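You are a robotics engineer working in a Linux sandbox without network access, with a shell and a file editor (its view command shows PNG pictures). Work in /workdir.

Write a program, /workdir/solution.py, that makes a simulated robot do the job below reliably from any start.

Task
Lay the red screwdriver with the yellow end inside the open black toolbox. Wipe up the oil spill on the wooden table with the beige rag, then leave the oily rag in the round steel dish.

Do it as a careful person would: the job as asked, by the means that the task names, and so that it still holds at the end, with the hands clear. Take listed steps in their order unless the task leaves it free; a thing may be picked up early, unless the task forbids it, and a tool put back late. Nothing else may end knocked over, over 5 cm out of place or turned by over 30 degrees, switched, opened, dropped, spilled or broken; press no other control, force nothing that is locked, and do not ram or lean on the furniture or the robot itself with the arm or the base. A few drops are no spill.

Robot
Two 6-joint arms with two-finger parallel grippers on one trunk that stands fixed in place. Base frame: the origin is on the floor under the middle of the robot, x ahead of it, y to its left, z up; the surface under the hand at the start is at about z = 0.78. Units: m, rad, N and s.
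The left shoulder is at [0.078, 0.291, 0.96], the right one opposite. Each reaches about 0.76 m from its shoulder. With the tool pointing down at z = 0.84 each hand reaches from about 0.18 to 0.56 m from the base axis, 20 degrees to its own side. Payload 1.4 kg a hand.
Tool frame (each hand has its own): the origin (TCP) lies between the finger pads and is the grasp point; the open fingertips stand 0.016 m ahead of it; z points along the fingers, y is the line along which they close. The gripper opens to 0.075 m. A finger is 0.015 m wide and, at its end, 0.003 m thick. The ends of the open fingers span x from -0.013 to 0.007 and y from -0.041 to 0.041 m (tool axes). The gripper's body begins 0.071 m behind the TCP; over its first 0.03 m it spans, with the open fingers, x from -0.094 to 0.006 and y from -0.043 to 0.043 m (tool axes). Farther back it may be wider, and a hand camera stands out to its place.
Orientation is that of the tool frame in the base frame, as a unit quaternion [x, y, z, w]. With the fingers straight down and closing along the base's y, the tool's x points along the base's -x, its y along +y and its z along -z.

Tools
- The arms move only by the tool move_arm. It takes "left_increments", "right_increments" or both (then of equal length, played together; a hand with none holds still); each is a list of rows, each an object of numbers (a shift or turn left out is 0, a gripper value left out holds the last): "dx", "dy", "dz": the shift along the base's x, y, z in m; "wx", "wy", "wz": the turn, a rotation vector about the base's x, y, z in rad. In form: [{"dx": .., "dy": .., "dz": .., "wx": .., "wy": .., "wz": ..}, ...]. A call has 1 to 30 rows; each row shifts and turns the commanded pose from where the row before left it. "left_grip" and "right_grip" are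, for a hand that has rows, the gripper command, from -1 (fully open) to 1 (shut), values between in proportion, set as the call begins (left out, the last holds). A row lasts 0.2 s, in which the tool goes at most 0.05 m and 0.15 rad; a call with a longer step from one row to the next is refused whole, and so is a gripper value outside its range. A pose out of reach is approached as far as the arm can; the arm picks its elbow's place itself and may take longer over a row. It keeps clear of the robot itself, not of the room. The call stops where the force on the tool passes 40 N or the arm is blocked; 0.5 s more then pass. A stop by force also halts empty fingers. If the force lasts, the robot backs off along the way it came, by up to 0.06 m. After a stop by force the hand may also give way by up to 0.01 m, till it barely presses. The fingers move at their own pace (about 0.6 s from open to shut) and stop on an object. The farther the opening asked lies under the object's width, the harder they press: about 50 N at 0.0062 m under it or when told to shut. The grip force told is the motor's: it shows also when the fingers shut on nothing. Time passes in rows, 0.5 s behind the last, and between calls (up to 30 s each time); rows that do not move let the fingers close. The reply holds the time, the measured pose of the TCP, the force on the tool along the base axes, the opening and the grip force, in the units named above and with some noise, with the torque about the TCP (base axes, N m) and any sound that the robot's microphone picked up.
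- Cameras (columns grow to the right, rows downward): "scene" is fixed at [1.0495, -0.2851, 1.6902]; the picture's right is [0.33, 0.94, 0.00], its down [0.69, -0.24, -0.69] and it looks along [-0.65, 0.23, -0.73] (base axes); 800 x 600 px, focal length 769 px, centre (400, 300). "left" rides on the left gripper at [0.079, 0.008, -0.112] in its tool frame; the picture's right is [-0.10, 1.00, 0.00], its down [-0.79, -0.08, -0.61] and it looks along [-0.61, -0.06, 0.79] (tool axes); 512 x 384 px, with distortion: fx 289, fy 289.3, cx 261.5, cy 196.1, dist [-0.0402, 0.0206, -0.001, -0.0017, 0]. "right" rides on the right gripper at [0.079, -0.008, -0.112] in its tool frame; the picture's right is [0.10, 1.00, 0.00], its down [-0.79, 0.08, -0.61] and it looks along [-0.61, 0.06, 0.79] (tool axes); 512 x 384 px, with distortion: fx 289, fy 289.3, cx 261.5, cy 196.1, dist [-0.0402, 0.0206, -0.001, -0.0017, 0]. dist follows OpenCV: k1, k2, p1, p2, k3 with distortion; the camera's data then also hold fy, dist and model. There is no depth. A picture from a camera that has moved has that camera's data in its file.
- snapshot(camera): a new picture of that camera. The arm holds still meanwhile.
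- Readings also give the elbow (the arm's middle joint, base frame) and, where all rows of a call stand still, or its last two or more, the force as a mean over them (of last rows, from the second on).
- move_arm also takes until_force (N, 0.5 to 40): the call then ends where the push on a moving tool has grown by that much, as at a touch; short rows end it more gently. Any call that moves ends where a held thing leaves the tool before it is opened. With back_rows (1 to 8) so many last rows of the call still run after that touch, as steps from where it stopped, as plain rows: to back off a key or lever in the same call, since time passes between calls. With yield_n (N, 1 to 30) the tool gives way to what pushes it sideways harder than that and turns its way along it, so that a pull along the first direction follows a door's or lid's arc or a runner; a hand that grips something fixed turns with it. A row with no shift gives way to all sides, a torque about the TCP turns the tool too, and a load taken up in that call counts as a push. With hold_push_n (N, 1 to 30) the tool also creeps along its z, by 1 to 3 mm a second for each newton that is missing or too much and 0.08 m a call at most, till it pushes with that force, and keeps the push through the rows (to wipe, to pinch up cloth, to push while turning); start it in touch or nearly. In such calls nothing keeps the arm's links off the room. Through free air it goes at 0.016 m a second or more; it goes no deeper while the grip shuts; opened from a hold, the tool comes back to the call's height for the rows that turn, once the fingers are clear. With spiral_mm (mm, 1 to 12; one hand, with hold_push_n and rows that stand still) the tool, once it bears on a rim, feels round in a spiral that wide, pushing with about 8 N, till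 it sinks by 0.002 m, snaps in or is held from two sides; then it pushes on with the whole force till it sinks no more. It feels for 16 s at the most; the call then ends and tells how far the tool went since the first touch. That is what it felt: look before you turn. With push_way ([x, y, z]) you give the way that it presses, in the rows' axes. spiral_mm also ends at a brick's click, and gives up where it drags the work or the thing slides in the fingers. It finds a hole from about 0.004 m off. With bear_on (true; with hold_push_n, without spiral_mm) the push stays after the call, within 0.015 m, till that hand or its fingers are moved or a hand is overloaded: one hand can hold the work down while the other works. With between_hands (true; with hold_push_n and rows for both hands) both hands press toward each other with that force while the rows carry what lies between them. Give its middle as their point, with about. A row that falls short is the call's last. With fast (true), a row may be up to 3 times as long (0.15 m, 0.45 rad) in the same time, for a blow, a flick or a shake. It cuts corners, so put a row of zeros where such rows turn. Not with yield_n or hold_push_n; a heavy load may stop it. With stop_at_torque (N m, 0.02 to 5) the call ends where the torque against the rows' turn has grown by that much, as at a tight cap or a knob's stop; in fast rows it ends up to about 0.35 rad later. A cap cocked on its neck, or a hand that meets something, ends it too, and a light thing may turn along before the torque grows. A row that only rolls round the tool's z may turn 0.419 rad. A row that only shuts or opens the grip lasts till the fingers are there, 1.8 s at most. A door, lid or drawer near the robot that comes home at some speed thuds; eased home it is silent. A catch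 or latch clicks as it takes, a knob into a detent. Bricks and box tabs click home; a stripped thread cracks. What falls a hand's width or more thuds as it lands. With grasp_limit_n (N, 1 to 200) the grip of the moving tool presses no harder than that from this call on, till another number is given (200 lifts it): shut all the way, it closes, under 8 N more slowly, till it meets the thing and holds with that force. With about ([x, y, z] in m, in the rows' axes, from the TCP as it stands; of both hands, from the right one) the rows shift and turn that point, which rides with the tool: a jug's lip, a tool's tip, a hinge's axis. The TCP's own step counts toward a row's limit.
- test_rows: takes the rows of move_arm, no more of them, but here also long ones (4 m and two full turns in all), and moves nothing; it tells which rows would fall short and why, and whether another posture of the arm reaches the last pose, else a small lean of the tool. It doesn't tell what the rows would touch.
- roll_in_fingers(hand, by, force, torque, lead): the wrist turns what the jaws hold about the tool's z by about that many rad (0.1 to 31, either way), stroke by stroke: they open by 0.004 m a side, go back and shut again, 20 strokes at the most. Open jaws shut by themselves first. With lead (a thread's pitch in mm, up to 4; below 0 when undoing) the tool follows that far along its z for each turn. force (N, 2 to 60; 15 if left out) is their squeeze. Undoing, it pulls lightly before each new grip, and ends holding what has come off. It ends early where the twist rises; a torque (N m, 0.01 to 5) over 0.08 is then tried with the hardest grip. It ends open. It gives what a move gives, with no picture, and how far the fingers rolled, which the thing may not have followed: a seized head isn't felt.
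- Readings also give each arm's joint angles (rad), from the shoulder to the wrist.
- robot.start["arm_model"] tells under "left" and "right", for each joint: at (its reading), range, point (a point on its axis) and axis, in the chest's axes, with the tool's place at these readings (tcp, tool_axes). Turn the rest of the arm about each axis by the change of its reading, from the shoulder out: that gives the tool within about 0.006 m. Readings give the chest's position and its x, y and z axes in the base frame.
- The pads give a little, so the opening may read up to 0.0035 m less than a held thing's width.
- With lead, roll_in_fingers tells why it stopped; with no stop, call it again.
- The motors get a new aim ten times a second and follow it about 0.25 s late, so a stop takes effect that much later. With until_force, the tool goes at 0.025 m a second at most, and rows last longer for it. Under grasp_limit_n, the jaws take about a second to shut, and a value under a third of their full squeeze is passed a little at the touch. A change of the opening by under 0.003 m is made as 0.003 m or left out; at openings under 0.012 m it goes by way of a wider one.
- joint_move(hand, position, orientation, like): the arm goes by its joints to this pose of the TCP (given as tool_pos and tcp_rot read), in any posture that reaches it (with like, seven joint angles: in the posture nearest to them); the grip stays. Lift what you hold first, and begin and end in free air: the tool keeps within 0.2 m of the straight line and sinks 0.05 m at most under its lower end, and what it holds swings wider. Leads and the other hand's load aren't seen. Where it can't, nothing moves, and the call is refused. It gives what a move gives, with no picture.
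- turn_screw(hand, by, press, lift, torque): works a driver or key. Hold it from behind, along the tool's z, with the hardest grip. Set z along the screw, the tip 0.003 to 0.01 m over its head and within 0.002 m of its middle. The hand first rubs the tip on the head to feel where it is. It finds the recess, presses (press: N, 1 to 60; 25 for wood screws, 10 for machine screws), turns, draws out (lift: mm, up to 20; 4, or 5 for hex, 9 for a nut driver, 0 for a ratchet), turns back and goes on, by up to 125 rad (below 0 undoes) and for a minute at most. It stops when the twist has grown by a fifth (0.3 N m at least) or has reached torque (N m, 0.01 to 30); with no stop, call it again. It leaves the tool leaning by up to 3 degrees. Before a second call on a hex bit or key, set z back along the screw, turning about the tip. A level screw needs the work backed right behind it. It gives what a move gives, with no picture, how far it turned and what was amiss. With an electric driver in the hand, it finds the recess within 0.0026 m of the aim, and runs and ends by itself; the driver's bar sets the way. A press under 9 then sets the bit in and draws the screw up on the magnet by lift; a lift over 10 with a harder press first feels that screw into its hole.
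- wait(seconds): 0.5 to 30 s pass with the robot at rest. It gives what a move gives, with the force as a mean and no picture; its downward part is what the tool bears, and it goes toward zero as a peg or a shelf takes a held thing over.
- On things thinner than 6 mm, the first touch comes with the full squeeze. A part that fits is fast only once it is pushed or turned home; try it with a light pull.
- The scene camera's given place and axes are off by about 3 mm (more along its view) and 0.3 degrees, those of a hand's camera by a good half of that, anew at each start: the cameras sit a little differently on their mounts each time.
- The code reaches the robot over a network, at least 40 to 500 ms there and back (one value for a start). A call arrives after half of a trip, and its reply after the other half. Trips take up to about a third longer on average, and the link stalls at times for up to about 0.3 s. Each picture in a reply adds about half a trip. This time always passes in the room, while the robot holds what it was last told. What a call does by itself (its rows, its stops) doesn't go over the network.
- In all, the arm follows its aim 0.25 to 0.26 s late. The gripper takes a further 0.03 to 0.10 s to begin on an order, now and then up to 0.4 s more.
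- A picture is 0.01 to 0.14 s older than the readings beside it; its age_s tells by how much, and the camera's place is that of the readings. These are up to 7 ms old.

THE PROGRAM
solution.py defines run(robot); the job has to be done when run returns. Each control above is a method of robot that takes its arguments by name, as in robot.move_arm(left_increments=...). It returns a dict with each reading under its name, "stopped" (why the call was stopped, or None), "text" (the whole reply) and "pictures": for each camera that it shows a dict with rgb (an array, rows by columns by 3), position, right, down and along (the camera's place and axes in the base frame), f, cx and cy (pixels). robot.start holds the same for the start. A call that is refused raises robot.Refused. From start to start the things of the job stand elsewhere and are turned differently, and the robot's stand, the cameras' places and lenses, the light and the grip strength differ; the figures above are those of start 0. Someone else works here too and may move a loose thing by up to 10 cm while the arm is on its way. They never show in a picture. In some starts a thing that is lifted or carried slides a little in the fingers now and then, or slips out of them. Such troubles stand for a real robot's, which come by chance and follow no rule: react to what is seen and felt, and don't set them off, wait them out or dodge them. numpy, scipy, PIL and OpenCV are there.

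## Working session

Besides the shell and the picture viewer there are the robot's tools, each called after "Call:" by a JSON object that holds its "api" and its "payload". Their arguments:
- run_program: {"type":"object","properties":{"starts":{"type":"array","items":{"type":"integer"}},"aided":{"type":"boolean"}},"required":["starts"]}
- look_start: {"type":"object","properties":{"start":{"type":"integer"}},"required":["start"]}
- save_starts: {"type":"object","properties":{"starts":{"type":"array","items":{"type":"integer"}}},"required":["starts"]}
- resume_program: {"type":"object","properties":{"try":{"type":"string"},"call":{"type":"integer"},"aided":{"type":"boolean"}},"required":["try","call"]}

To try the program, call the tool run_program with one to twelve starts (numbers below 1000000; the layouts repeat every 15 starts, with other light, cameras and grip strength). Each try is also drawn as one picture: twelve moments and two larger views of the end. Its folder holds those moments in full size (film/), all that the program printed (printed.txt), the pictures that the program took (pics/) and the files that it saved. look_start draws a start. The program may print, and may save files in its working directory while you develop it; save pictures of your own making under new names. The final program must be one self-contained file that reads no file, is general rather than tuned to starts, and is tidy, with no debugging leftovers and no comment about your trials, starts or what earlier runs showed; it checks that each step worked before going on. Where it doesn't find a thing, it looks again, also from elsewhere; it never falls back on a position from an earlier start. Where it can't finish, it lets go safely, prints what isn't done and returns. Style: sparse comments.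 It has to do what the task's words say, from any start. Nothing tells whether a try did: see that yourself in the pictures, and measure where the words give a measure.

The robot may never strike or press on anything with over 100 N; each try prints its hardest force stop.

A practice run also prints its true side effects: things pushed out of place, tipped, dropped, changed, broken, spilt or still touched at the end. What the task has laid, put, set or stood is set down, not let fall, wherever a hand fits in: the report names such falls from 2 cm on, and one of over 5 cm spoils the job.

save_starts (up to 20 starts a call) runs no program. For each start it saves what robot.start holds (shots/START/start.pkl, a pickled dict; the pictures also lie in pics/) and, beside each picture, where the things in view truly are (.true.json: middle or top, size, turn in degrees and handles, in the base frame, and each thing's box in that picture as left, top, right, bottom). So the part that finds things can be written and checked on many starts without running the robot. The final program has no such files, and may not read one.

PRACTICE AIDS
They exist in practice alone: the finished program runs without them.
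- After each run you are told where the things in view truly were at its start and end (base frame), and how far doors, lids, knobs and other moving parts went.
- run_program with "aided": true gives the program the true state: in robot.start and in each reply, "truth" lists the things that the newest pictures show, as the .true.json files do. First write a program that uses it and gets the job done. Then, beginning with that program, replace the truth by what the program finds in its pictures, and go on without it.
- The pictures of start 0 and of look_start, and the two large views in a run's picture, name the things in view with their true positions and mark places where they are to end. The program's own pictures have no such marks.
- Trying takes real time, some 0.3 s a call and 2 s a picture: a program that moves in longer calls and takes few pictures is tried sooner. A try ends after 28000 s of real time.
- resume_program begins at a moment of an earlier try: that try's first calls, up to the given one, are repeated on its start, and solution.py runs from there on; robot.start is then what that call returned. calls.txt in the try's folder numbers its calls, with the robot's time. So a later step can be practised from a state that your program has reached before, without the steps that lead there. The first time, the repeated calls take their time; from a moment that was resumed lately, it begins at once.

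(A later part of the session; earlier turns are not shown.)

View /workdir/v/m0.png

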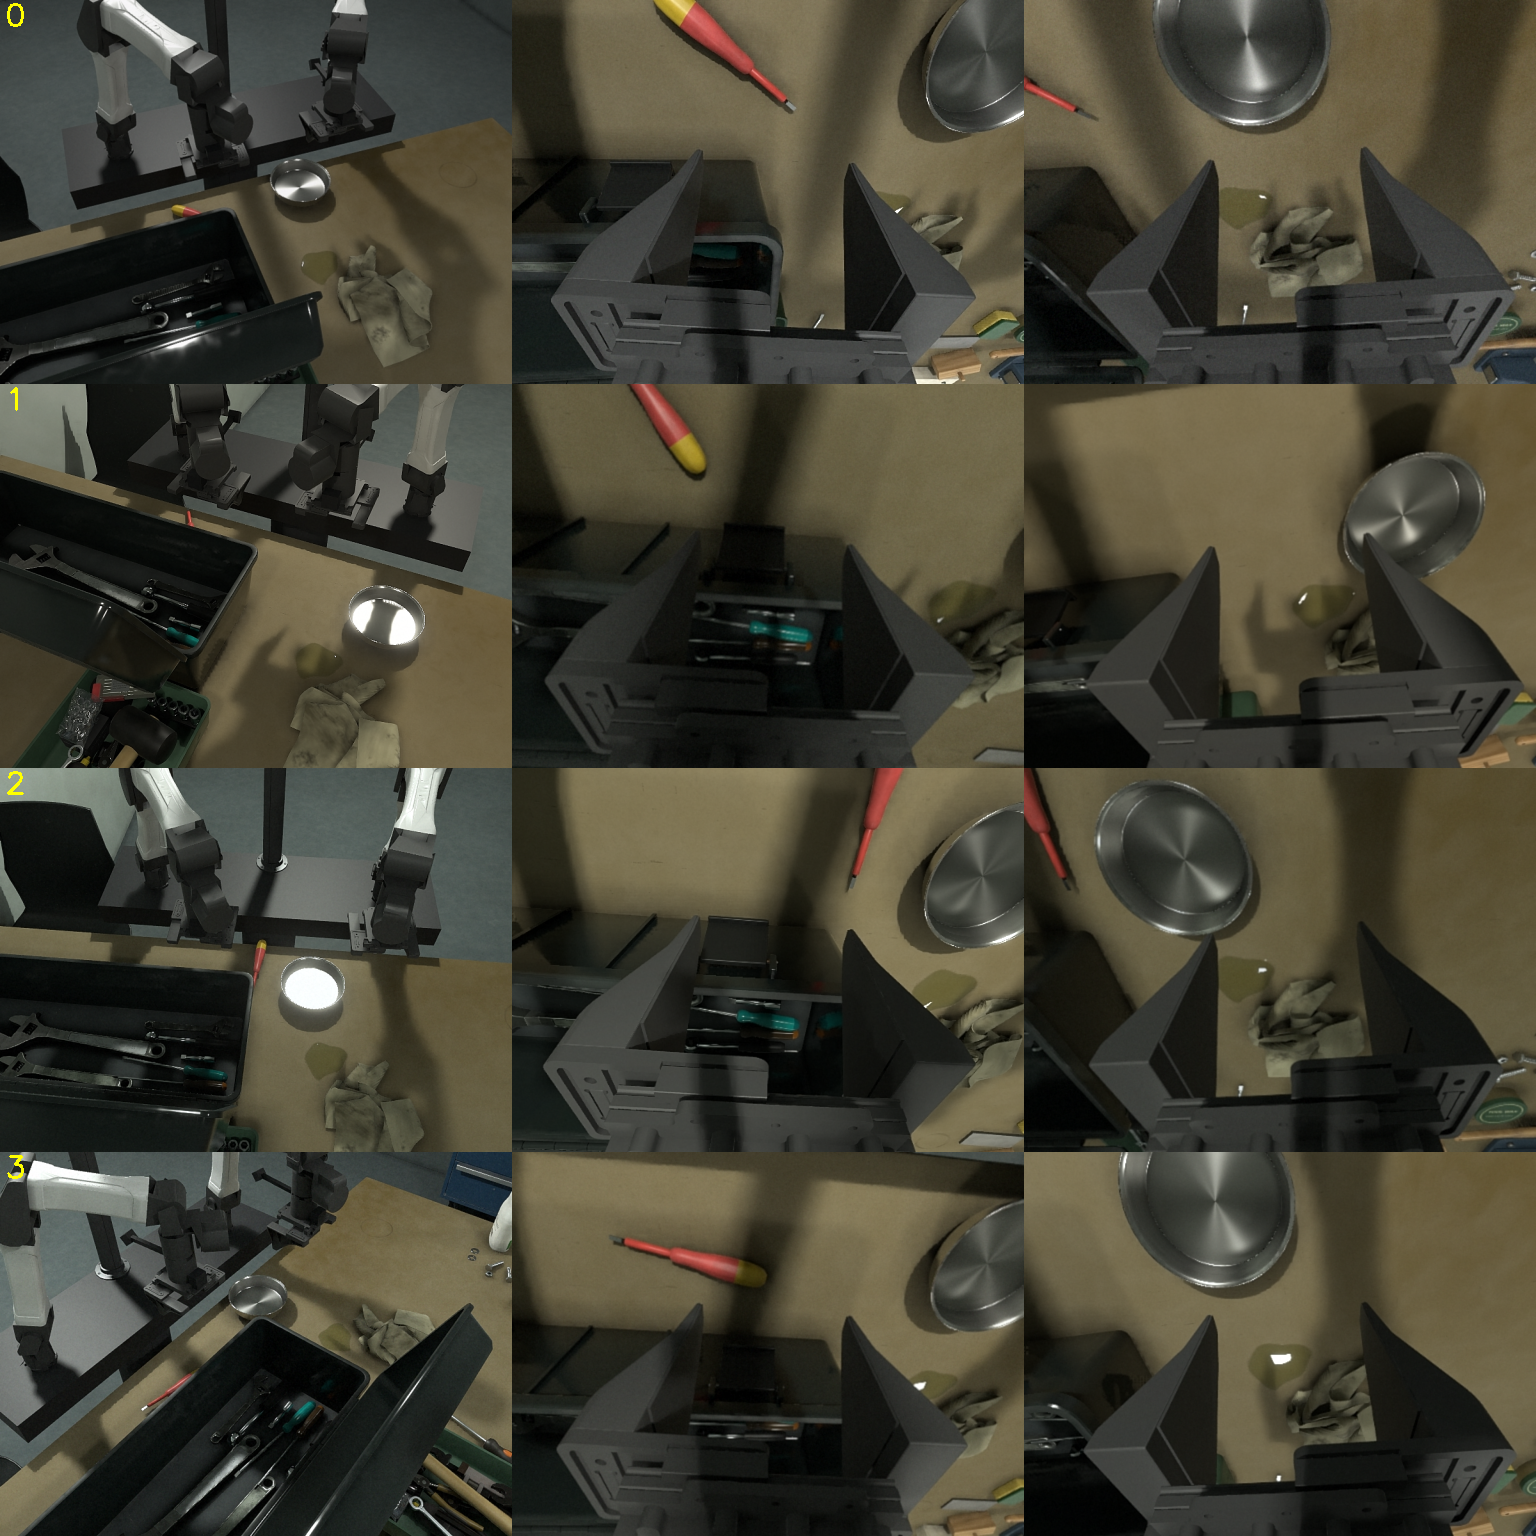

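View /workdir/v/m1.png

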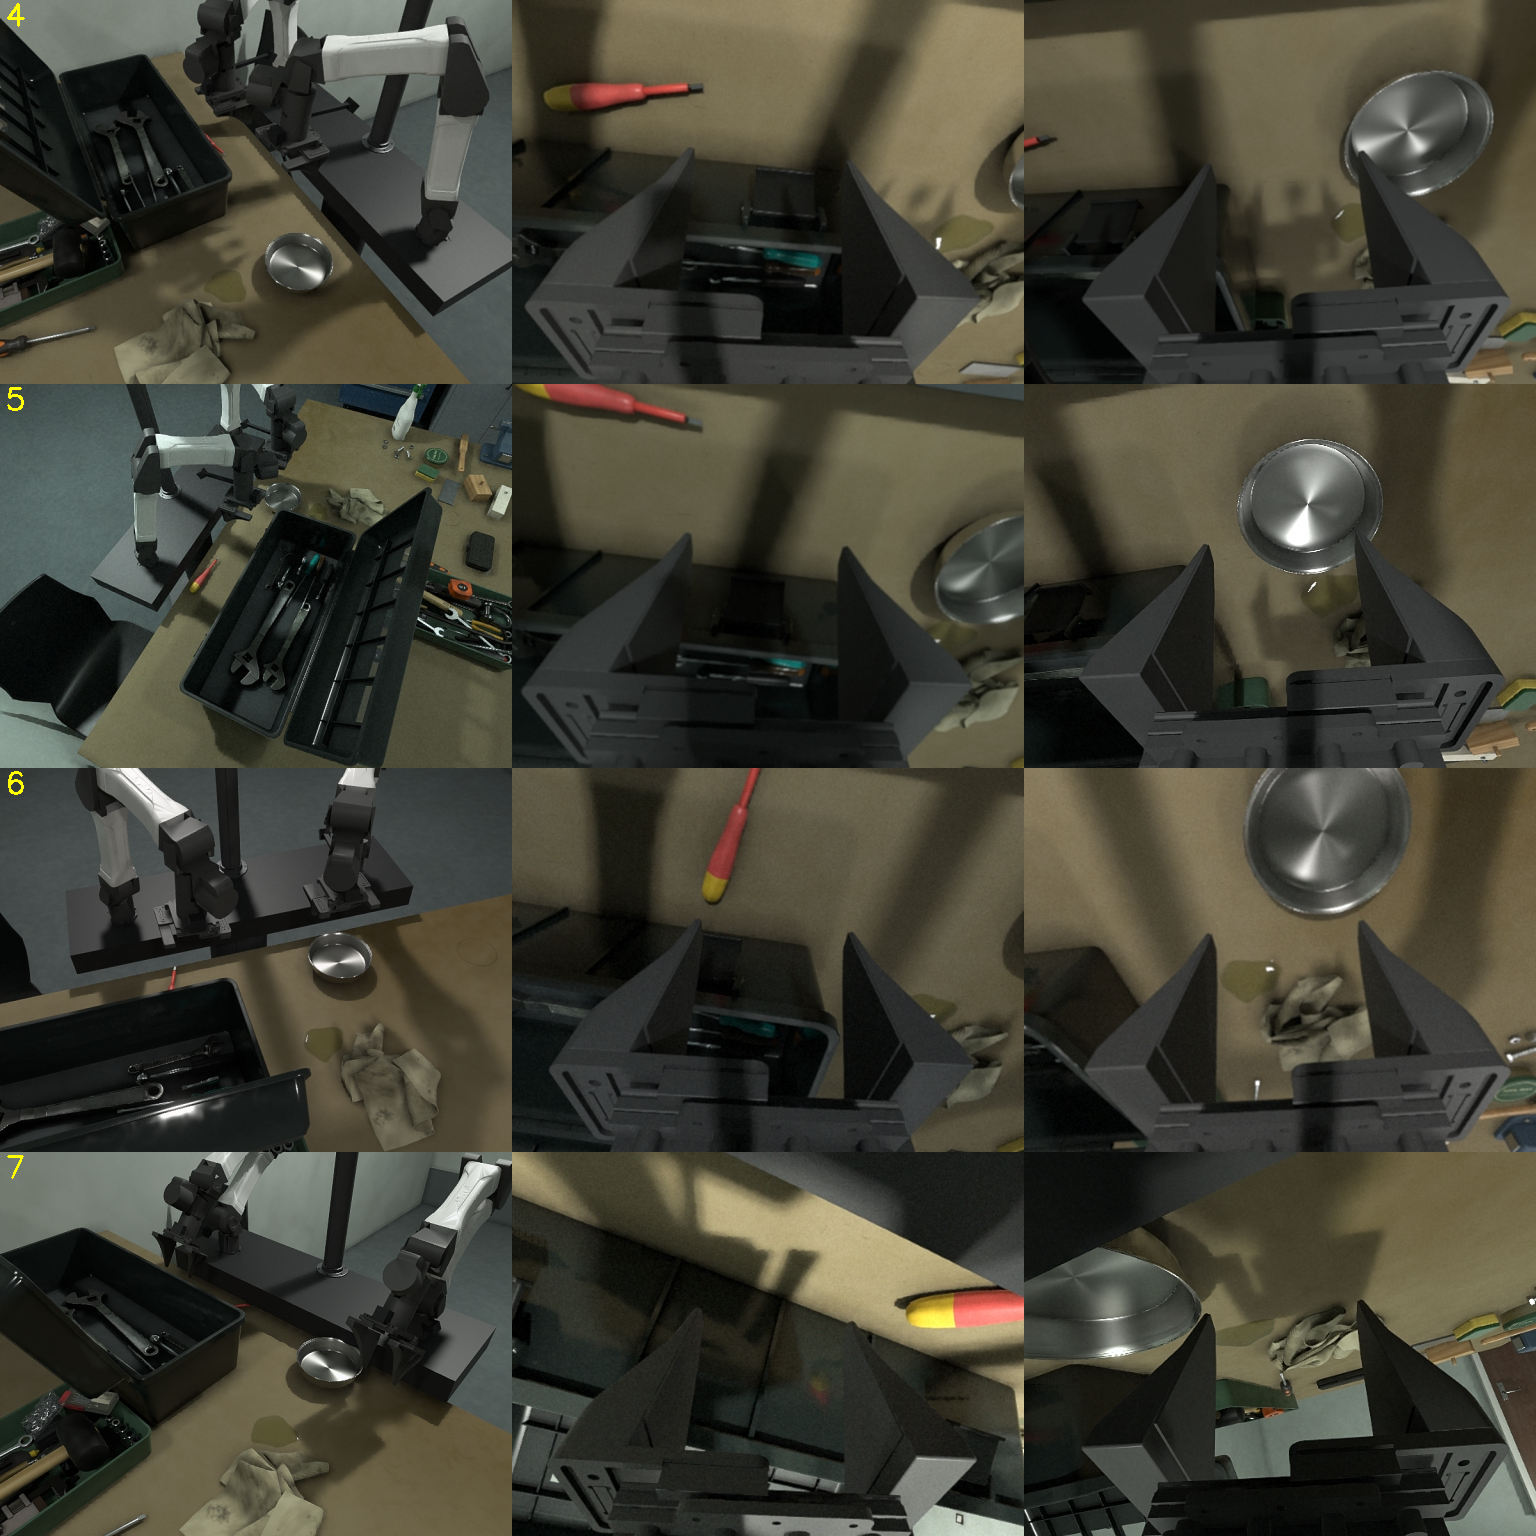

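View /workdir/v/m2.png

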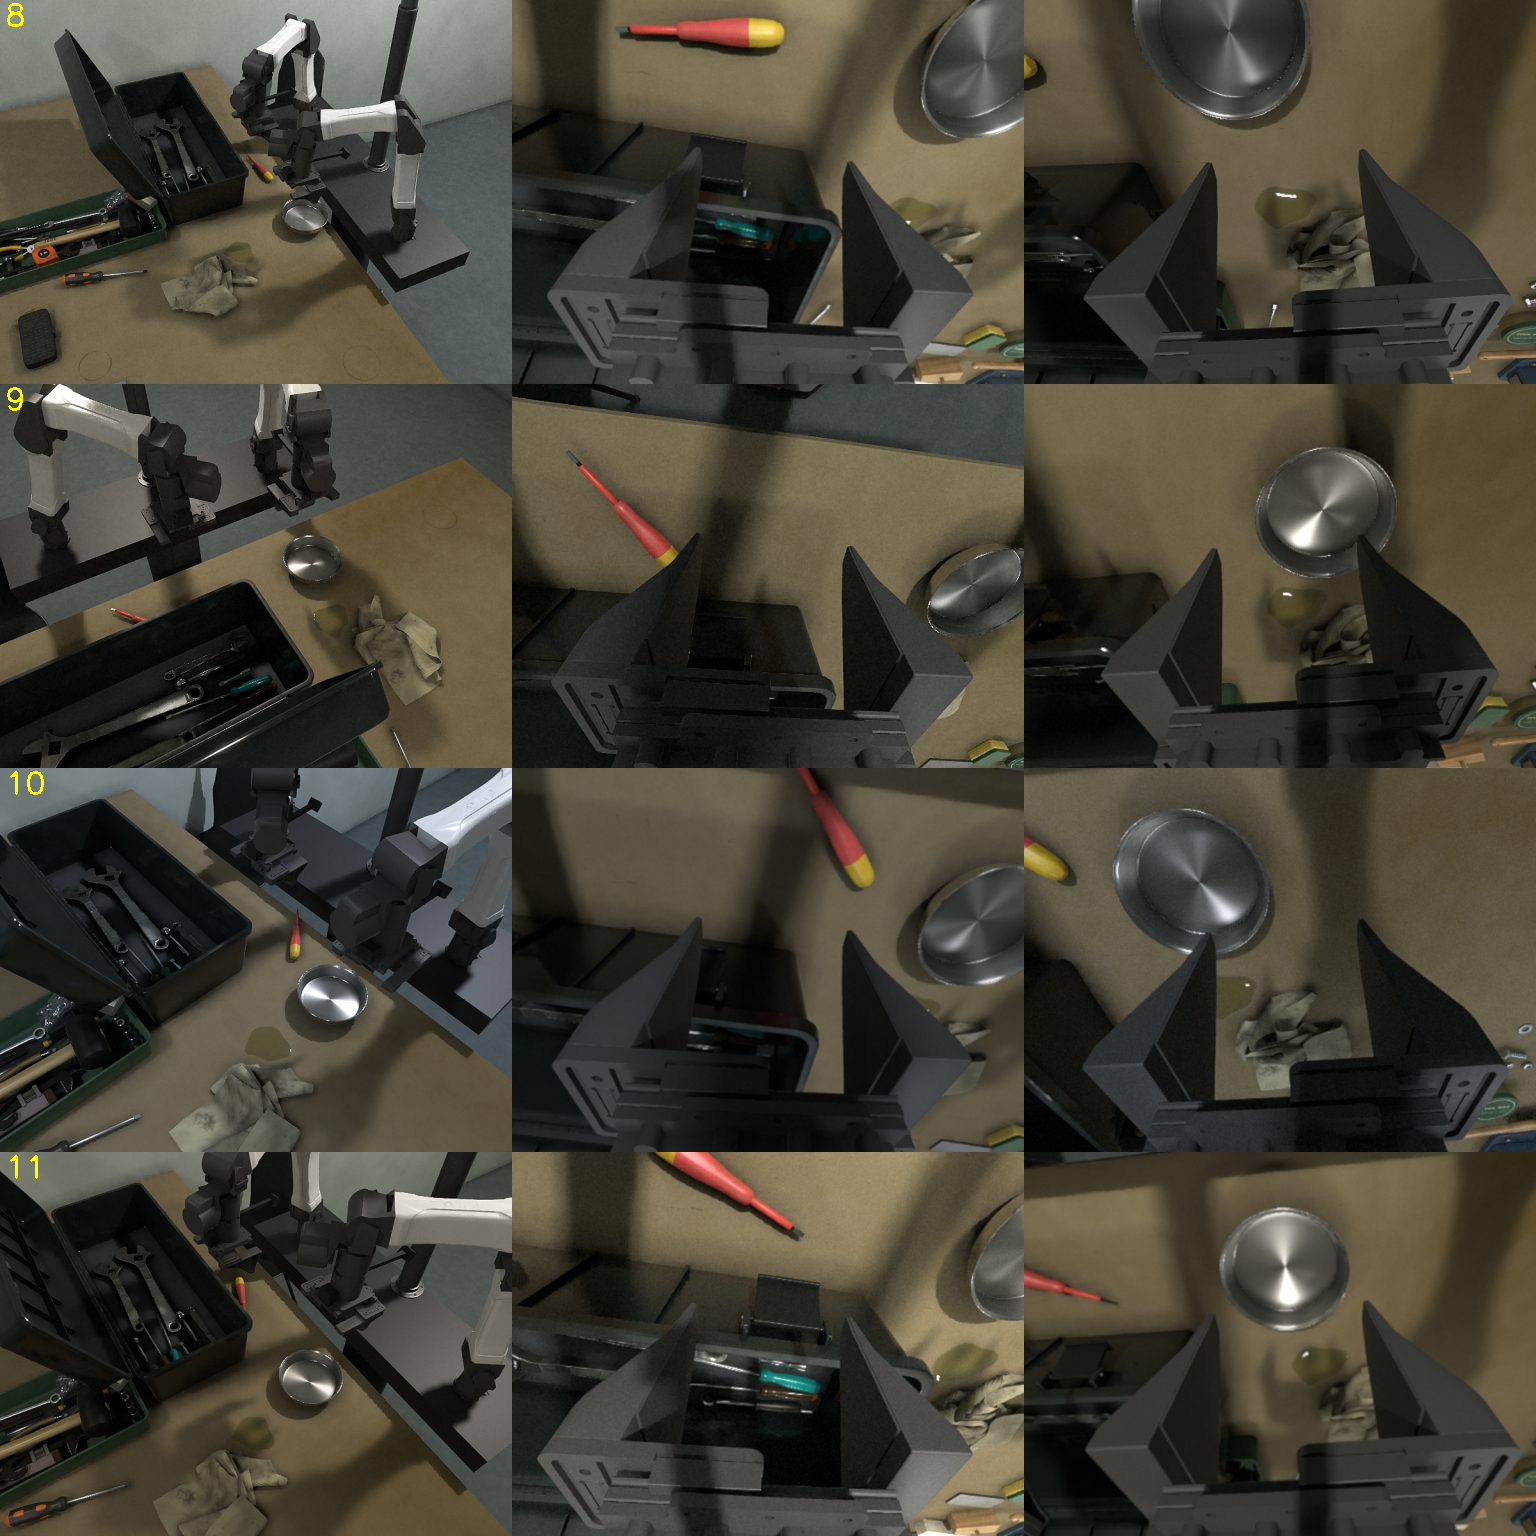

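View /workdir/v/m3.png

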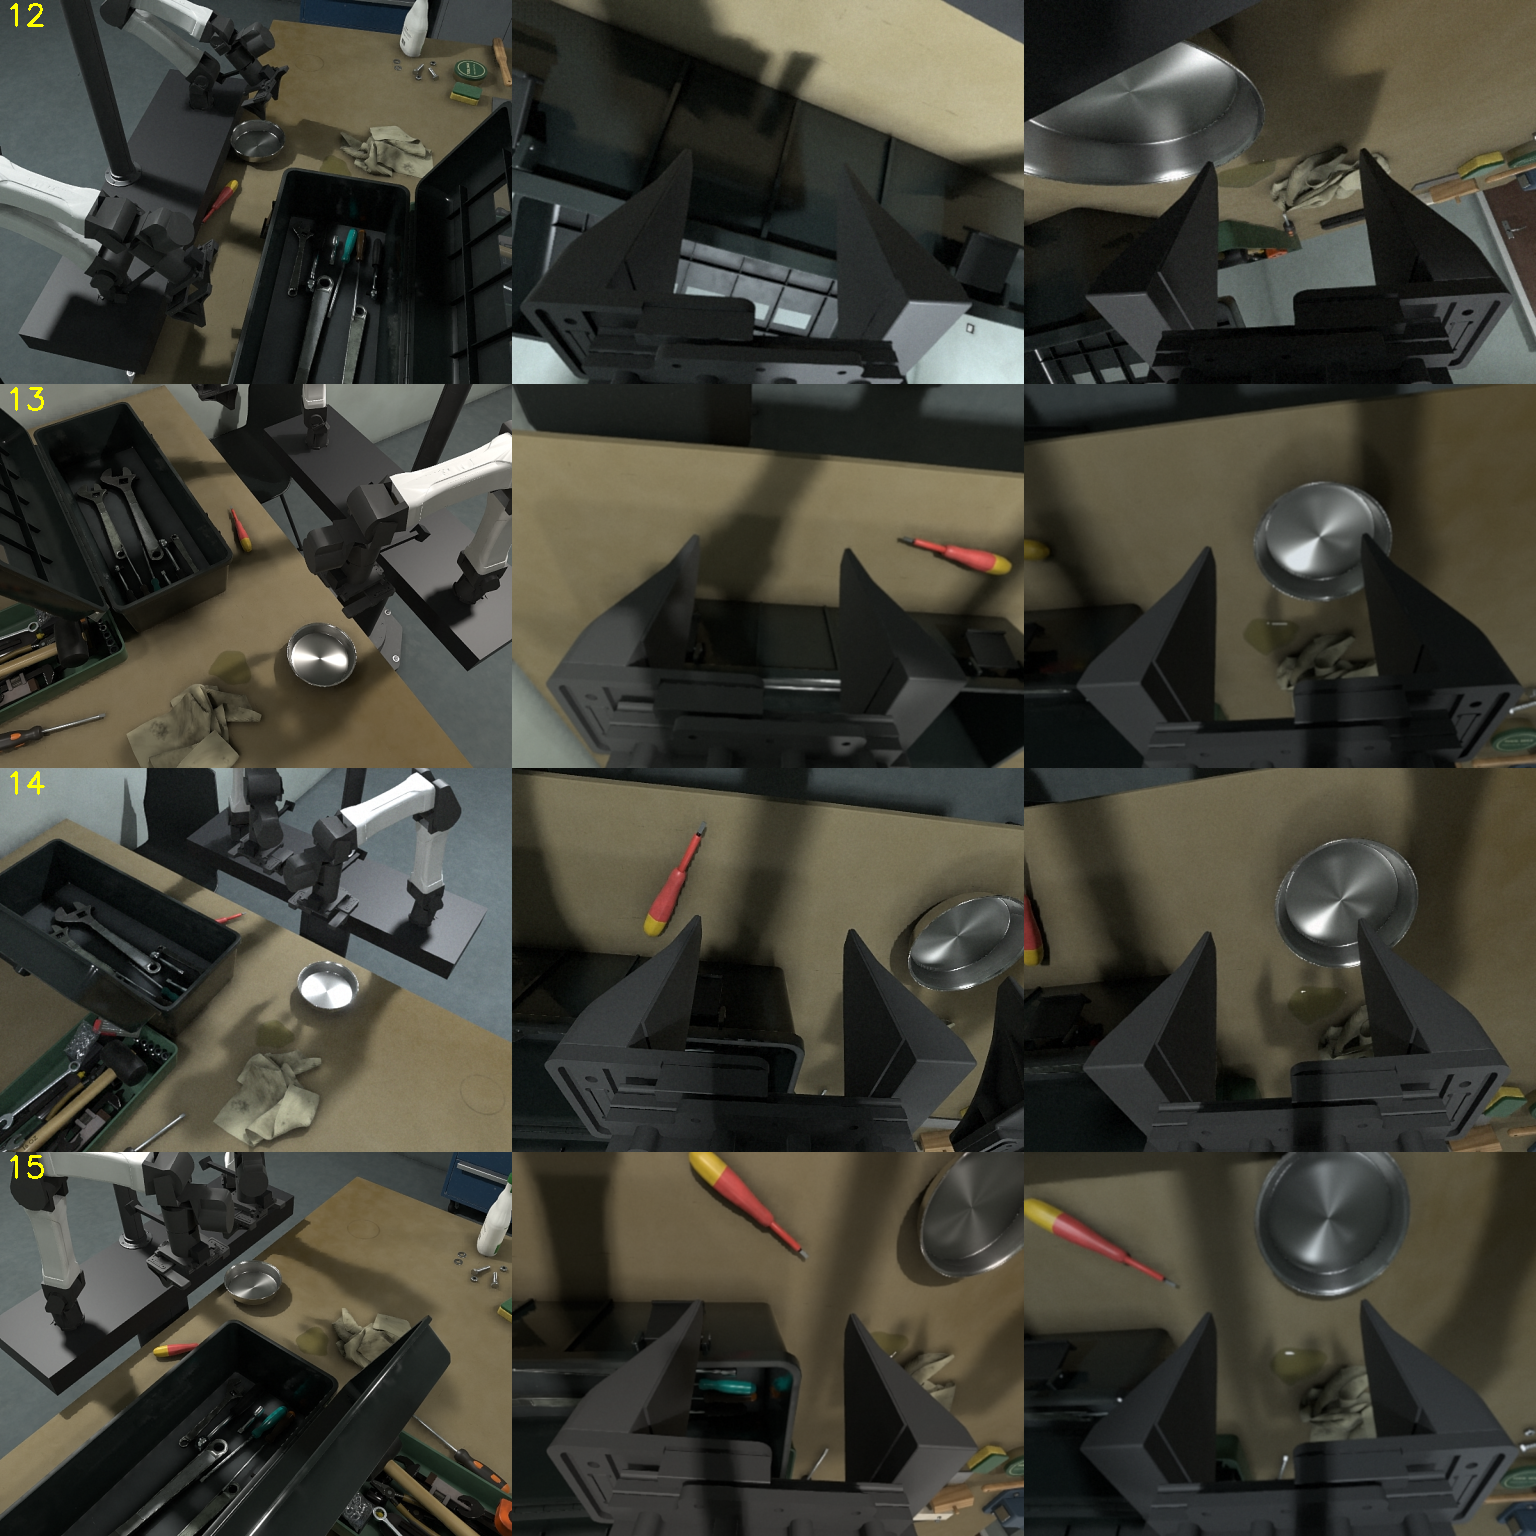

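```bash
cd /workdir; cat > tab.py <<'E'
import pickle,json,numpy as np,sys,os
def truth(i):
    T={}
    for c in ['scene','right','left']:
        for t in json.load(open(f'shots/{i}/pics/000_{c}.true.json'))['things']:
            T.setdefault(t['name']+('_top' if 'top' in t else ''),t)
    return T
if __name__=='__main__':
  names=set()
  for i in range(20):
    s=pickle.load(open(f'shots/{i}/start.pkl','rb'))
    T=truth(i); names|=set(T)
    print(i,'L',s['left_tool_pos'],s['left_tcp_rot'],'R',s['right_tool_pos'],s['right_tcp_rot'],'chest',s['chest position'],'cam',s['pictures']['scene']['position'],s['pictures']['scene']['f'], 'sh',s['arm_model']['left']['point'][0],s['arm_model']['right']['point'][0])
    o=''
    for n in ['insulated flat screwdriver','toolbox','steel parts dish','rag']:
        t=T.get(n)
        if t: o+=f"  {n[-8:]} {t['centre']} {t.get('yaw')} {t.get('foot_top_z',t.get('top_z'))}"
    print(o)
  print(names)
E
python3 tab.py
```

```text
0 L [0.2982, 0.1472, 0.983] [-0.001, 1.0, -0.002, -0.002] R [0.3077, -0.128, 0.9826] [-0.004, 1.0, -0.002, 0.0] chest [0.0001, 0.0, 0.9599] cam [ 1.0495 -0.2851  1.6902] 769.3 sh [0.06, 0.3, -0.0409] [0.06, -0.3, -0.0409]
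  ewdriver [0.287, -0.15, 0.792] 51.0 [0.78, 0.803]  toolbox [0.526, -0.44, 0.855] -180.0 [0.78, 0.93]  rts dish [0.274, 0.105, 0.801] 152.0 [0.78, 0.822]  rag [0.621, 0.144, 0.793] None 0.827
1 L [0.2898, 0.1663, 0.9829] [0.002, 1.0, 0.001, 0.003] R [0.3281, -0.0628, 0.9832] [-0.003, 1.0, 0.001, 0.003] chest [-0.0001, -0.0, 0.9598] cam [1.0282 0.3104 1.6003] 769.6 sh [0.06, 0.3, -0.0409] [0.06, -0.3, -0.0409]
  ewdriver [0.272, -0.192, 0.792] -146.0 [0.78, 0.803]  toolbox [0.526, -0.29, 0.855] -180.0 [0.78, 0.93]  rts dish [0.368, 0.306, 0.801] 89.0 [0.78, 0.822]  rag [0.621, 0.293, 0.793] None 0.827
2 L [0.3173, 0.2335, 0.9832] [0.001, 1.0, -0.004, 0.0] R [0.3185, -0.101, 0.9835] [-0.001, 1.0, 0.001, 0.004] chest [0.0001, 0.0002, 0.9601] cam [0.9643 0.0501 1.7084] 723.2 sh [0.06, 0.3, -0.0409] [0.06, -0.3, -0.0409]
  ewdriver [0.27, -0.011, 0.792] -4.0 [0.78, 0.803]  toolbox [0.526, -0.34, 0.855] -180.0 [0.78, 0.93]  rts dish [0.326, 0.124, 0.801] 22.0 [0.78, 0.822]  rag [0.621, 0.243, 0.793] None 0.827
3 L [0.3172, 0.2362, 0.9826] [-0.001, 1.0, 0.001, 0.002] R [0.2611, -0.0788, 0.9825] [-0.001, 1.0, -0.004, -0.001] chest [-0.0, 0.0, 0.96] cam [ 0.8631 -0.582   1.7063] 802.6 sh [0.06, 0.3, -0.0409] [0.06, -0.3, -0.0409]
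  ewdriver [0.304, -0.152, 0.792] -102.0 [0.78, 0.803]  toolbox [0.526, -0.29, 0.855] -180.0 [0.78, 0.93]  rts dish [0.282, 0.18, 0.801] 66.0 [0.78, 0.822]  rag [0.621, 0.293, 0.793] None 0.827
4 L [0.2626, 0.0782, 0.9825] [0.001, 1.0, 0.003, 0.004] R [0.2964, -0.1547, 0.983] [-0.002, 1.0, -0.002, 0.003] chest [-0.0, 0.0, 0.9601] cam [0.654  0.5691 1.5446] 603.1 sh [0.06, 0.3, -0.0409] [0.06, -0.3, -0.0409]
  ewdriver [0.334, -0.306, 0.792] 102.0 [0.78, 0.803]  toolbox [0.526, -0.34, 0.855] -180.0 [0.78, 0.93]  rts dish [0.341, 0.198, 0.801] -14.0 [0.78, 0.822]  rag [0.621, 0.244, 0.793] None 0.827
5 L [0.2883, 0.1687, 0.9827] [0.001, 1.0, 0.003, 0.002] R [0.2647, -0.0698, 0.9834] [-0.001, 1.0, 0.003, 0.003] chest [0.0, 0.0001, 0.96] cam [ 0.6426 -0.677   1.7732] 505.1 sh [0.06, 0.3, -0.0409] [0.06, -0.3, -0.0409]
  ewdriver [0.235, -0.237, 0.792] 84.0 [0.78, 0.803]  toolbox [0.526, -0.29, 0.855] -180.0 [0.78, 0.93]  rts dish [0.349, 0.19, 0.801] -2.0 [0.78, 0.822]  rag [0.621, 0.293, 0.793] None 0.827
6 L [0.3053, 0.1341, 0.9828] [0.0, 1.0, -0.002, 0.0] R [0.2889, -0.1665, 0.9833] [0.001, 1.0, 0.005, 0.002] chest [-0.0001, 0.0001, 0.96] cam [ 1.0719 -0.2594  1.7074] 815.4 sh [0.06, 0.3, -0.0409] [0.06, -0.3, -0.0409]
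  ewdriver [0.283, -0.231, 0.792] 163.0 [0.78, 0.803]  toolbox [0.526, -0.44, 0.855] -180.0 [0.78, 0.93]  rts dish [0.305, 0.172, 0.801] -110.0 [0.78, 0.822]  rag [0.621, 0.144, 0.793] None 0.827
7 L [0.24, 0.3131, 0.8734] [0.126, 0.934, 0.052, 0.33] R [0.2407, -0.312, 0.8736] [-0.123, 0.934, -0.044, 0.333] chest [-0.0001, 0.0, 0.96] cam [0.869  0.543  1.4399] 654.1 sh [0.06, 0.3, -0.0409] [0.06, -0.3, -0.0409]
  ewdriver [0.22, -0.158, 0.792] 146.0 [0.78, 0.803]  toolbox [0.476, -0.29, 0.855] -180.0 [0.78, 0.93]  rts dish [0.234, 0.189, 0.801] 118.0 [0.78, 0.822]  rag [0.571, 0.293, 0.793] None 0.827
8 L [0.2967, 0.1462, 0.9838] [0.002, 1.0, -0.001, -0.004] R [0.3023, -0.1432, 1.0036] [-0.002, 1.0, -0.003, 0.002] chest [-0.0, -0.0001, 0.9601] cam [0.8792 1.0731 2.0187] 824.2 sh [0.06, 0.3, -0.0409] [0.06, -0.3, -0.0409]
  ewdriver [0.29, -0.219, 0.792] -82.0 [0.78, 0.803]  toolbox [0.526, -0.39, 0.855] -180.0 [0.78, 0.93]  rts dish [0.263, 0.077, 0.801] 92.0 [0.78, 0.822]  rag [0.621, 0.194, 0.793] None 0.827
9 L [0.3293, 0.2172, 0.9826] [-0.001, 1.0, -0.002, 0.001] R [0.2675, -0.048, 0.983] [-0.003, 1.0, 0.004, -0.002] chest [-0.0, 0.0002, 0.9601] cam [ 1.0136 -0.2435  1.7564] 755.0 sh [0.06, 0.3, -0.0409] [0.06, -0.3, -0.0409]
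  ewdriver [0.342, -0.194, 0.792] -142.0 [0.78, 0.803]  toolbox [0.576, -0.29, 0.855] -180.0 [0.78, 0.93]  rts dish [0.391, 0.253, 0.801] -107.0 [0.78, 0.822]  rag [0.671, 0.294, 0.793] None 0.827
10 L [0.3024, 0.2551, 0.9823] [-0.002, 1.0, 0.003, 0.002] R [0.2689, -0.0511, 0.9829] [-0.002, 1.0, 0.001, 0.003] chest [0.0, 0.0, 0.9598] cam [0.8075 0.4662 1.5748] 673.2 sh [0.06, 0.3, -0.0409] [0.06, -0.3, -0.0409]
  ewdriver [0.244, -0.023, 0.792] -137.0 [0.78, 0.803]  toolbox [0.526, -0.34, 0.855] -180.0 [0.78, 0.93]  rts dish [0.328, 0.171, 0.801] 81.0 [0.78, 0.822]  rag [0.621, 0.244, 0.793] None 0.827
11 L [0.2555, 0.0926, 1.0241] [0.002, 1.0, -0.002, -0.003] R [0.3356, -0.2064, 0.9826] [0.001, 1.0, 0.002, -0.003] chest [0.0003, -0.0001, 0.96] cam [0.6971 0.4354 1.6425] 640.0 sh [0.06, 0.3, -0.0409] [0.06, -0.3, -0.0409]
  ewdriver [0.316, -0.248, 0.792] 66.0 [0.78, 0.803]  toolbox [0.526, -0.39, 0.855] -180.0 [0.78, 0.93]  rts dish [0.32, 0.071, 0.801] -152.0 [0.78, 0.822]  rag [0.621, 0.193, 0.793] None 0.827
12 L [0.2422, 0.3129, 0.876] [0.125, 0.933, 0.052, 0.334] R [0.2495, -0.3131, 0.8805] [-0.13, 0.928, -0.049, 0.346] chest [-0.0, -0.0002, 0.9599] cam [ 0.455  -0.7585  1.7577] 796.4 sh [0.06, 0.3, -0.0409] [0.06, -0.3, -0.0409]
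  ewdriver [0.184, 0.014, 0.792] -107.0 [0.78, 0.803]  toolbox [0.476, -0.29, 0.855] -180.0 [0.78, 0.93]  rts dish [0.234, 0.235, 0.801] -115.0 [0.78, 0.822]  rag [0.571, 0.293, 0.793] None 0.827
13 L [0.3288, 0.2175, 0.9829] [0.0, 1.0, 0.0, 0.0] R [0.2813, -0.4369, 1.0039] [0.002, 1.0, -0.007, -0.001] chest [0.0001, -0.0001, 0.9598] cam [0.7351 0.4992 1.6939] 670.8 sh [0.06, 0.3, -0.0409] [0.06, -0.3, -0.0409]
  ewdriver [0.39, -0.181, 0.792] -102.0 [0.78, 0.803]  toolbox [0.626, -0.34, 0.855] -180.0 [0.78, 0.93]  rts dish [0.422, 0.244, 0.801] 136.0 [0.78, 0.822]  rag [0.721, 0.243, 0.793] None 0.827
14 L [0.3001, 0.1432, 0.9831] [0.001, 1.0, -0.003, -0.001] R [0.2636, -0.0669, 1.0029] [-0.002, 1.0, -0.004, -0.002] chest [-0.0001, -0.0001, 0.96] cam [1.1322 0.5139 1.8642] 824.2 sh [0.06, 0.3, -0.0409] [0.06, -0.3, -0.0409]
  ewdriver [0.337, -0.172, 0.792] 151.0 [0.78, 0.803]  rts dish [0.373, 0.199, 0.801] -24.0 [0.78, 0.822]  rag [0.671, 0.244, 0.793] None 0.827
15 L [0.2613, 0.0757, 1.0052] [0.002, 1.0, -0.004, -0.002] R [0.2938, -0.1549, 1.0293] [-0.004, 1.0, 0.002, -0.003] chest [0.0001, 0.0, 0.9599] cam [ 0.9088 -0.6657  1.7161] 807.1 sh [0.06, 0.3, -0.0409] [0.06, -0.3, -0.0409]
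  ewdriver [0.287, -0.15, 0.792] 51.0 [0.78, 0.803]  toolbox [0.526, -0.44, 0.855] -180.0 [0.78, 0.93]  rts dish [0.274, 0.105, 0.801] 151.0 [0.78, 0.822]  rag [0.621, 0.143, 0.793] None 0.827
16 L [0.3175, 0.2344, 0.9832] [0.0, 1.0, -0.002, 0.002] R [0.2682, -0.0539, 0.9831] [-0.002, 1.0, 0.001, 0.004] chest [-0.0, 0.0001, 0.9599] cam [1.0515 0.0259 1.6954] 824.2 sh [0.06, 0.3, -0.0409] [0.06, -0.3, -0.0409]
  ewdriver [0.272, -0.192, 0.792] -146.0 [0.78, 0.803]  toolbox [0.526, -0.29, 0.855] -180.0 [0.78, 0.93]  rts dish [0.368, 0.306, 0.801] 89.0 [0.78, 0.822]  rag [0.621, 0.294, 0.793] None 0.827
17 L [0.3164, 0.2366, 1.0034] [0.001, 1.0, 0.001, 0.001] R [0.2691, -0.0382, 0.9833] [-0.001, 1.0, 0.004, -0.001] chest [0.0001, -0.0002, 0.96] cam [ 1.1523 -0.176   2.0461] 824.2 sh [0.06, 0.3, -0.0409] [0.06, -0.3, -0.0409]
  ewdriver [0.27, -0.011, 0.792] -4.0 [0.78, 0.803]  toolbox [0.526, -0.34, 0.855] -180.0 [0.78, 0.93]  rts dish [0.326, 0.124, 0.801] 22.0 [0.78, 0.822]  rag [0.621, 0.243, 0.793] None 0.827
18 L [0.2912, 0.1634, 0.9826] [0.001, 1.0, -0.002, 0.002] R [0.2632, -0.0745, 1.0181] [-0.002, 1.0, -0.003, 0.002] chest [-0.0001, 0.0, 0.9599] cam [0.7953 0.4975 1.585 ] 614.4 sh [0.06, 0.3, -0.0409] [0.06, -0.3, -0.0409]
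  ewdriver [0.304, -0.152, 0.792] -102.0 [0.78, 0.803]  toolbox [0.526, -0.29, 0.855] -180.0 [0.78, 0.93]  rts dish [0.282, 0.18, 0.801] 66.0 [0.78, 0.822]  rag [0.621, 0.293, 0.793] None 0.827
19 L [0.261, 0.076, 1.0173] [0.002, 1.0, -0.004, -0.003] R [0.293, -0.1595, 1.0148] [0.001, 1.0, 0.004, 0.0] chest [0.0001, 0.0003, 0.9602] cam [ 0.7346 -0.6394  1.7762] 464.8 sh [0.06, 0.3, -0.0409] [0.06, -0.3, -0.0409]
  ewdriver [0.334, -0.306, 0.792] 102.0 [0.78, 0.803]  toolbox [0.526, -0.34, 0.855] -180.0 [0.78, 0.93]  rts dish [0.341, 0.198, 0.801] -14.0 [0.78, 0.822]  rag [0.621, 0.243, 0.793] None 0.827
{'rag', 'toolbox_top', 'front-end toolbox latch', 'small ratchet', 'large adjustable wrench worm', 'large ratchet lever', 'medium adjustable wrench jaw', 'large ratchet', 'brown cross-head screwdriver', 'large adjustable wrench', 'short extension bar', 'chair-end toolbox latch', 'toolbox', 'medium adjustable wrench', 'small adjustable wrench worm', 'parts dish_top', 'steel parts dish', 'small adjustable wrench', 'small adjustable wrench jaw', 'drill box', 'insulated flat screwdriver', 'teal flat screwdriver', 'large adjustable wrench jaw'}
```

Call:
{"api": "look_start", "payload": {"start": 5}}

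```text
t: 0.0
left_tool_pos: [0.2883, 0.1687, 0.9827]
left_tcp_rot: [0.001, 1.0, 0.003, 0.002]
left_wrist_force: [0.2, 0.8, -0.8]
left_torque: [0.02, 0.0, 0.01]
left_grip_width: 0.0751
left_finger_force: 0.2
left_joint angles: [0.454, 0.113, 0.0, 1.695, 1.333, 1.578, 0.45]
left_elbow: [0.1049, 0.2779, 1.2221]
right_tool_pos: [0.2647, -0.0698, 0.9834]
right_tcp_rot: [-0.001, 1.0, 0.003, 0.003]
right_wrist_force: [-0.5, -0.3, -0.3]
right_torque: [-0.02, 0.0, 0.0]
right_grip_width: 0.0751
right_finger_force: 0.1
right_joint angles: [0.749, 0.248, 0.0, 1.531, 1.353, 1.573, 0.747]
right_elbow: [0.1219, -0.242, 1.216]
chest position: [0.0, 0.0001, 0.96]
chest axes: [[1.0, 0.0, 0.0], [0.0, 1.0, 0.0], [0.0, 0.0, 1.0]]
pictures: runs/002_start5/pics/000_scene.png, runs/002_start5/pics/000_right.png, runs/002_start5/pics/000_left.png
```

View /workdir/runs/002_start5/pics/000_scene.png

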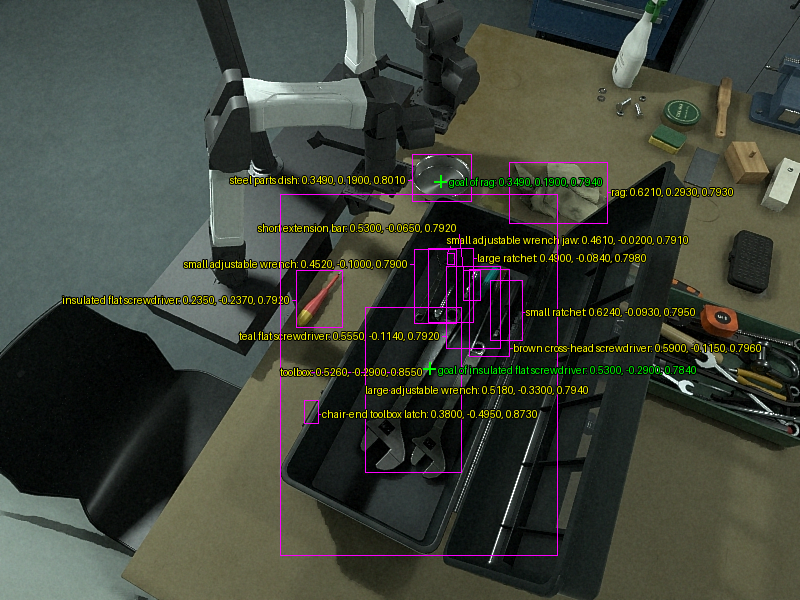

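```bash
cd /workdir; python3 -c "
from tab import *
for i in [5,12]:
  T=truth(i)
  for k,v in T.items(): print({a:b for a,b in v.items() if a!='box'})
  print()
import cv2
ims=[]
for i in [5,19]:
  s=pickle.load(open(f'shots/{i}/start.pkl','rb'))['pictures']['scene']['rgb']
  ims.append((255*(s/255.)**0.6).astype('uint8'))
for i in [12,13]:
  s=pickle.load(open(f'shots/{i}/start.pkl','rb'))['pictures']['scene']['rgb']
  ims.append((255*(s/255.)**0.6).astype('uint8'))
cv2.imwrite('v/a.png',np.vstack([np.hstack(ims[:2]),np.hstack(ims[2:])])[:,:,::-1])
"
```

```text
{'name': 'insulated flat screwdriver', 'centre': [0.235, -0.237, 0.792], 'size': [0.167, 0.027, 0.023], 'yaw': 84.0, 'tilt': 0, 'foot_top_z': [0.78, 0.803]}
{'name': 'toolbox', 'top': [0.53, -0.29, 0.784], 'size': [0.224, 0.61], 'yaw': -180.0}
{'name': 'rag', 'centre': [0.621, 0.293, 0.793], 'corners': [[0.498, 0.335, 0.794], [0.549, 0.231, 0.787], [0.755, 0.224, 0.781], [0.75, 0.328, 0.788]], 'top_z': 0.827, 'own_corners': [[0.597, 0.232, 0.781], [0.498, 0.335, 0.794], [0.596, 0.315, 0.805], [0.755, 0.224, 0.781]], 'lies_open': 0.27}
{'name': 'parts dish', 'top': [0.349, 0.19, 0.794], 'size': [0.094, 0.094], 'yaw': -2.0}
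{'name': 'front-end toolbox latch', 'centre': [0.38, -0.085, 0.873], 'handles': [[0.381, -0.085, 0.854]], 'moves': 'turns', 'axis': [0.0, -1.0, 0.0], 'pivot': [0.386, -0.085, 0.898], 'now': 165.0, 'shut_open': [0.0, 165.0]}
{'name': 'steel parts dish', 'centre': [0.349, 0.19, 0.801], 'size': [0.15, 0.146, 0.042], 'yaw': -2.0, 'tilt': 0, 'foot_top_z': [0.78, 0.822]}
{'name': 'small adjustable wrench', 'centre': [0.452, -0.1, 0.79], 'size': [0.205, 0.053, 0.011], 'yaw': 90.0, 'tilt': 1, 'foot_top_z': [0.782, 0.797]}
{'name': 'small adjustable wrench jaw', 'centre': [0.461, -0.02, 0.791], 'moves': 'slides', 'axis': [0.97, -0.26, 0.0], 'now': 0.0107, 'shut_open': [0.0, 0.023]}
{'name': 'large ratchet', 'centre': [0.49, -0.084, 0.798], 'size': [0.212, 0.035, 0.033], 'yaw': -90.0, 'tilt': 2, 'foot_top_z': [0.778, 0.819]}
{'name': 'short extension bar', 'centre': [0.53, -0.065, 0.792], 'size': [0.075, 0.017, 0.017], 'yaw': -90.0, 'tilt': 4, 'foot_top_z': [0.781, 0.803]}
{'name': 'teal flat screwdriver', 'centre': [0.555, -0.114, 0.792], 'size': [0.237, 0.022, 0.019], 'yaw': -97.0, 'tilt': 2, 'foot_top_z': [0.777, 0.806]}
{'name': 'toolbox', 'centre': [0.526, -0.29, 0.855], 'size': [0.289, 0.67, 0.15], 'yaw': -180.0, 'tilt': 0, 'foot_top_z': [0.78, 0.93]}
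{'name': 'brown cross-head screwdriver', 'centre': [0.59, -0.115, 0.796], 'size': [0.24, 0.021, 0.019], 'yaw': -90.0, 'tilt': 13, 'foot_top_z': [0.783, 0.81]}
{'name': 'small ratchet', 'centre': [0.624, -0.093, 0.795], 'size': [0.162, 0.026, 0.025], 'yaw': -90.0, 'tilt': 2, 'foot_top_z': [0.78, 0.81]}
{'name': 'large adjustable wrench', 'centre': [0.518, -0.33, 0.794], 'size': [0.385, 0.099, 0.021], 'yaw': -94.0, 'tilt': 1, 'foot_top_z': [0.781, 0.807]}
{'name': 'chair-end toolbox latch', 'centre': [0.38, -0.495, 0.873], 'handles': [[0.381, -0.495, 0.854]], 'moves': 'turns', 'axis': [0.0, -1.0, 0.0], 'pivot': [0.386, -0.495, 0.898], 'now': 165.0, 'shut_open': [0.0, 165.0]}

{'name': 'insulated flat screwdriver', 'centre': [0.184, 0.014, 0.792], 'size': [0.167, 0.027, 0.023], 'yaw': -107.0, 'tilt': 0, 'foot_top_z': [0.78, 0.803]}
{'name': 'toolbox', 'top': [0.48, -0.29, 0.784], 'size': [0.224, 0.61], 'yaw': -180.0}
{'name': 'rag', 'centre': [0.571, 0.293, 0.793], 'corners': [[0.448, 0.335, 0.794], [0.499, 0.231, 0.787], [0.705, 0.224, 0.781], [0.7, 0.328, 0.788]], 'top_z': 0.827, 'own_corners': [[0.547, 0.232, 0.781], [0.448, 0.335, 0.794], [0.546, 0.315, 0.805], [0.705, 0.224, 0.781]], 'lies_open': 0.27}
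{'name': 'parts dish', 'top': [0.234, 0.235, 0.794], 'size': [0.094, 0.094], 'yaw': -115.0}
{'name': 'steel parts dish', 'centre': [0.234, 0.235, 0.801], 'size': [0.15, 0.146, 0.042], 'yaw': -115.0, 'tilt': 0, 'foot_top_z': [0.78, 0.822]}
{'name': 'chair-end toolbox latch', 'centre': [0.33, -0.495, 0.873], 'handles': [[0.331, -0.495, 0.854]], 'moves': 'turns', 'axis': [0.0, -1.0, 0.0], 'pivot': [0.336, -0.495, 0.898], 'now': 165.0, 'shut_open': [0.0, 165.0]}
{'name': 'toolbox', 'centre': [0.476, -0.29, 0.855], 'size': [0.289, 0.67, 0.15], 'yaw': -180.0, 'tilt': 0, 'foot_top_z': [0.78, 0.93]}
{'name': 'large adjustable wrench', 'centre': [0.468, -0.33, 0.794], 'size': [0.385, 0.099, 0.021], 'yaw': -94.0, 'tilt': 1, 'foot_top_z': [0.781, 0.807]}
{'name': 'front-end toolbox latch', 'centre': [0.33, -0.085, 0.873], 'handles': [[0.331, -0.085, 0.854]], 'moves': 'turns', 'axis': [0.0, -1.0, 0.0], 'pivot': [0.336, -0.085, 0.898], 'now': 165.0, 'shut_open': [0.0, 165.0]}
{'name': 'large ratchet lever', 'centre': [0.453, -0.169, 0.803], 'moves': 'turns', 'axis': [1.0, 0.0, 0.0], 'pivot': [0.451, -0.173, 0.802], 'now': 25.0, 'shut_open': [-25.0, 25.0]}
{'name': 'small adjustable wrench', 'centre': [0.402, -0.1, 0.79], 'size': [0.205, 0.053, 0.011], 'yaw': 90.0, 'tilt': 1, 'foot_top_z': [0.782, 0.797]}
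{'name': 'medium adjustable wrench', 'centre': [0.551, -0.345, 0.792], 'size': [0.308, 0.08, 0.017], 'yaw': -93.0, 'tilt': 1, 'foot_top_z': [0.781, 0.803]}
{'name': 'large ratchet', 'centre': [0.44, -0.084, 0.798], 'size': [0.212, 0.035, 0.033], 'yaw': -90.0, 'tilt': 2, 'foot_top_z': [0.778, 0.819]}
{'name': 'small adjustable wrench worm', 'centre': [0.407, -0.037, 0.79], 'handles': [[0.407, -0.037, 0.79]], 'moves': 'turns', 'axis': [-0.97, 0.26, 0.0], 'pivot': [0.407, -0.037, 0.79], 'now': 1161.3, 'shut_open': [0.0, 2555.0]}
{'name': 'small adjustable wrench jaw', 'centre': [0.411, -0.02, 0.791], 'moves': 'slides', 'axis': [0.97, -0.26, 0.0], 'now': 0.0107, 'shut_open': [0.0, 0.023]}
{'name': 'short extension bar', 'centre': [0.48, -0.065, 0.792], 'size': [0.075, 0.017, 0.017], 'yaw': -90.0, 'tilt': 4, 'foot_top_z': [0.781, 0.803]}
```

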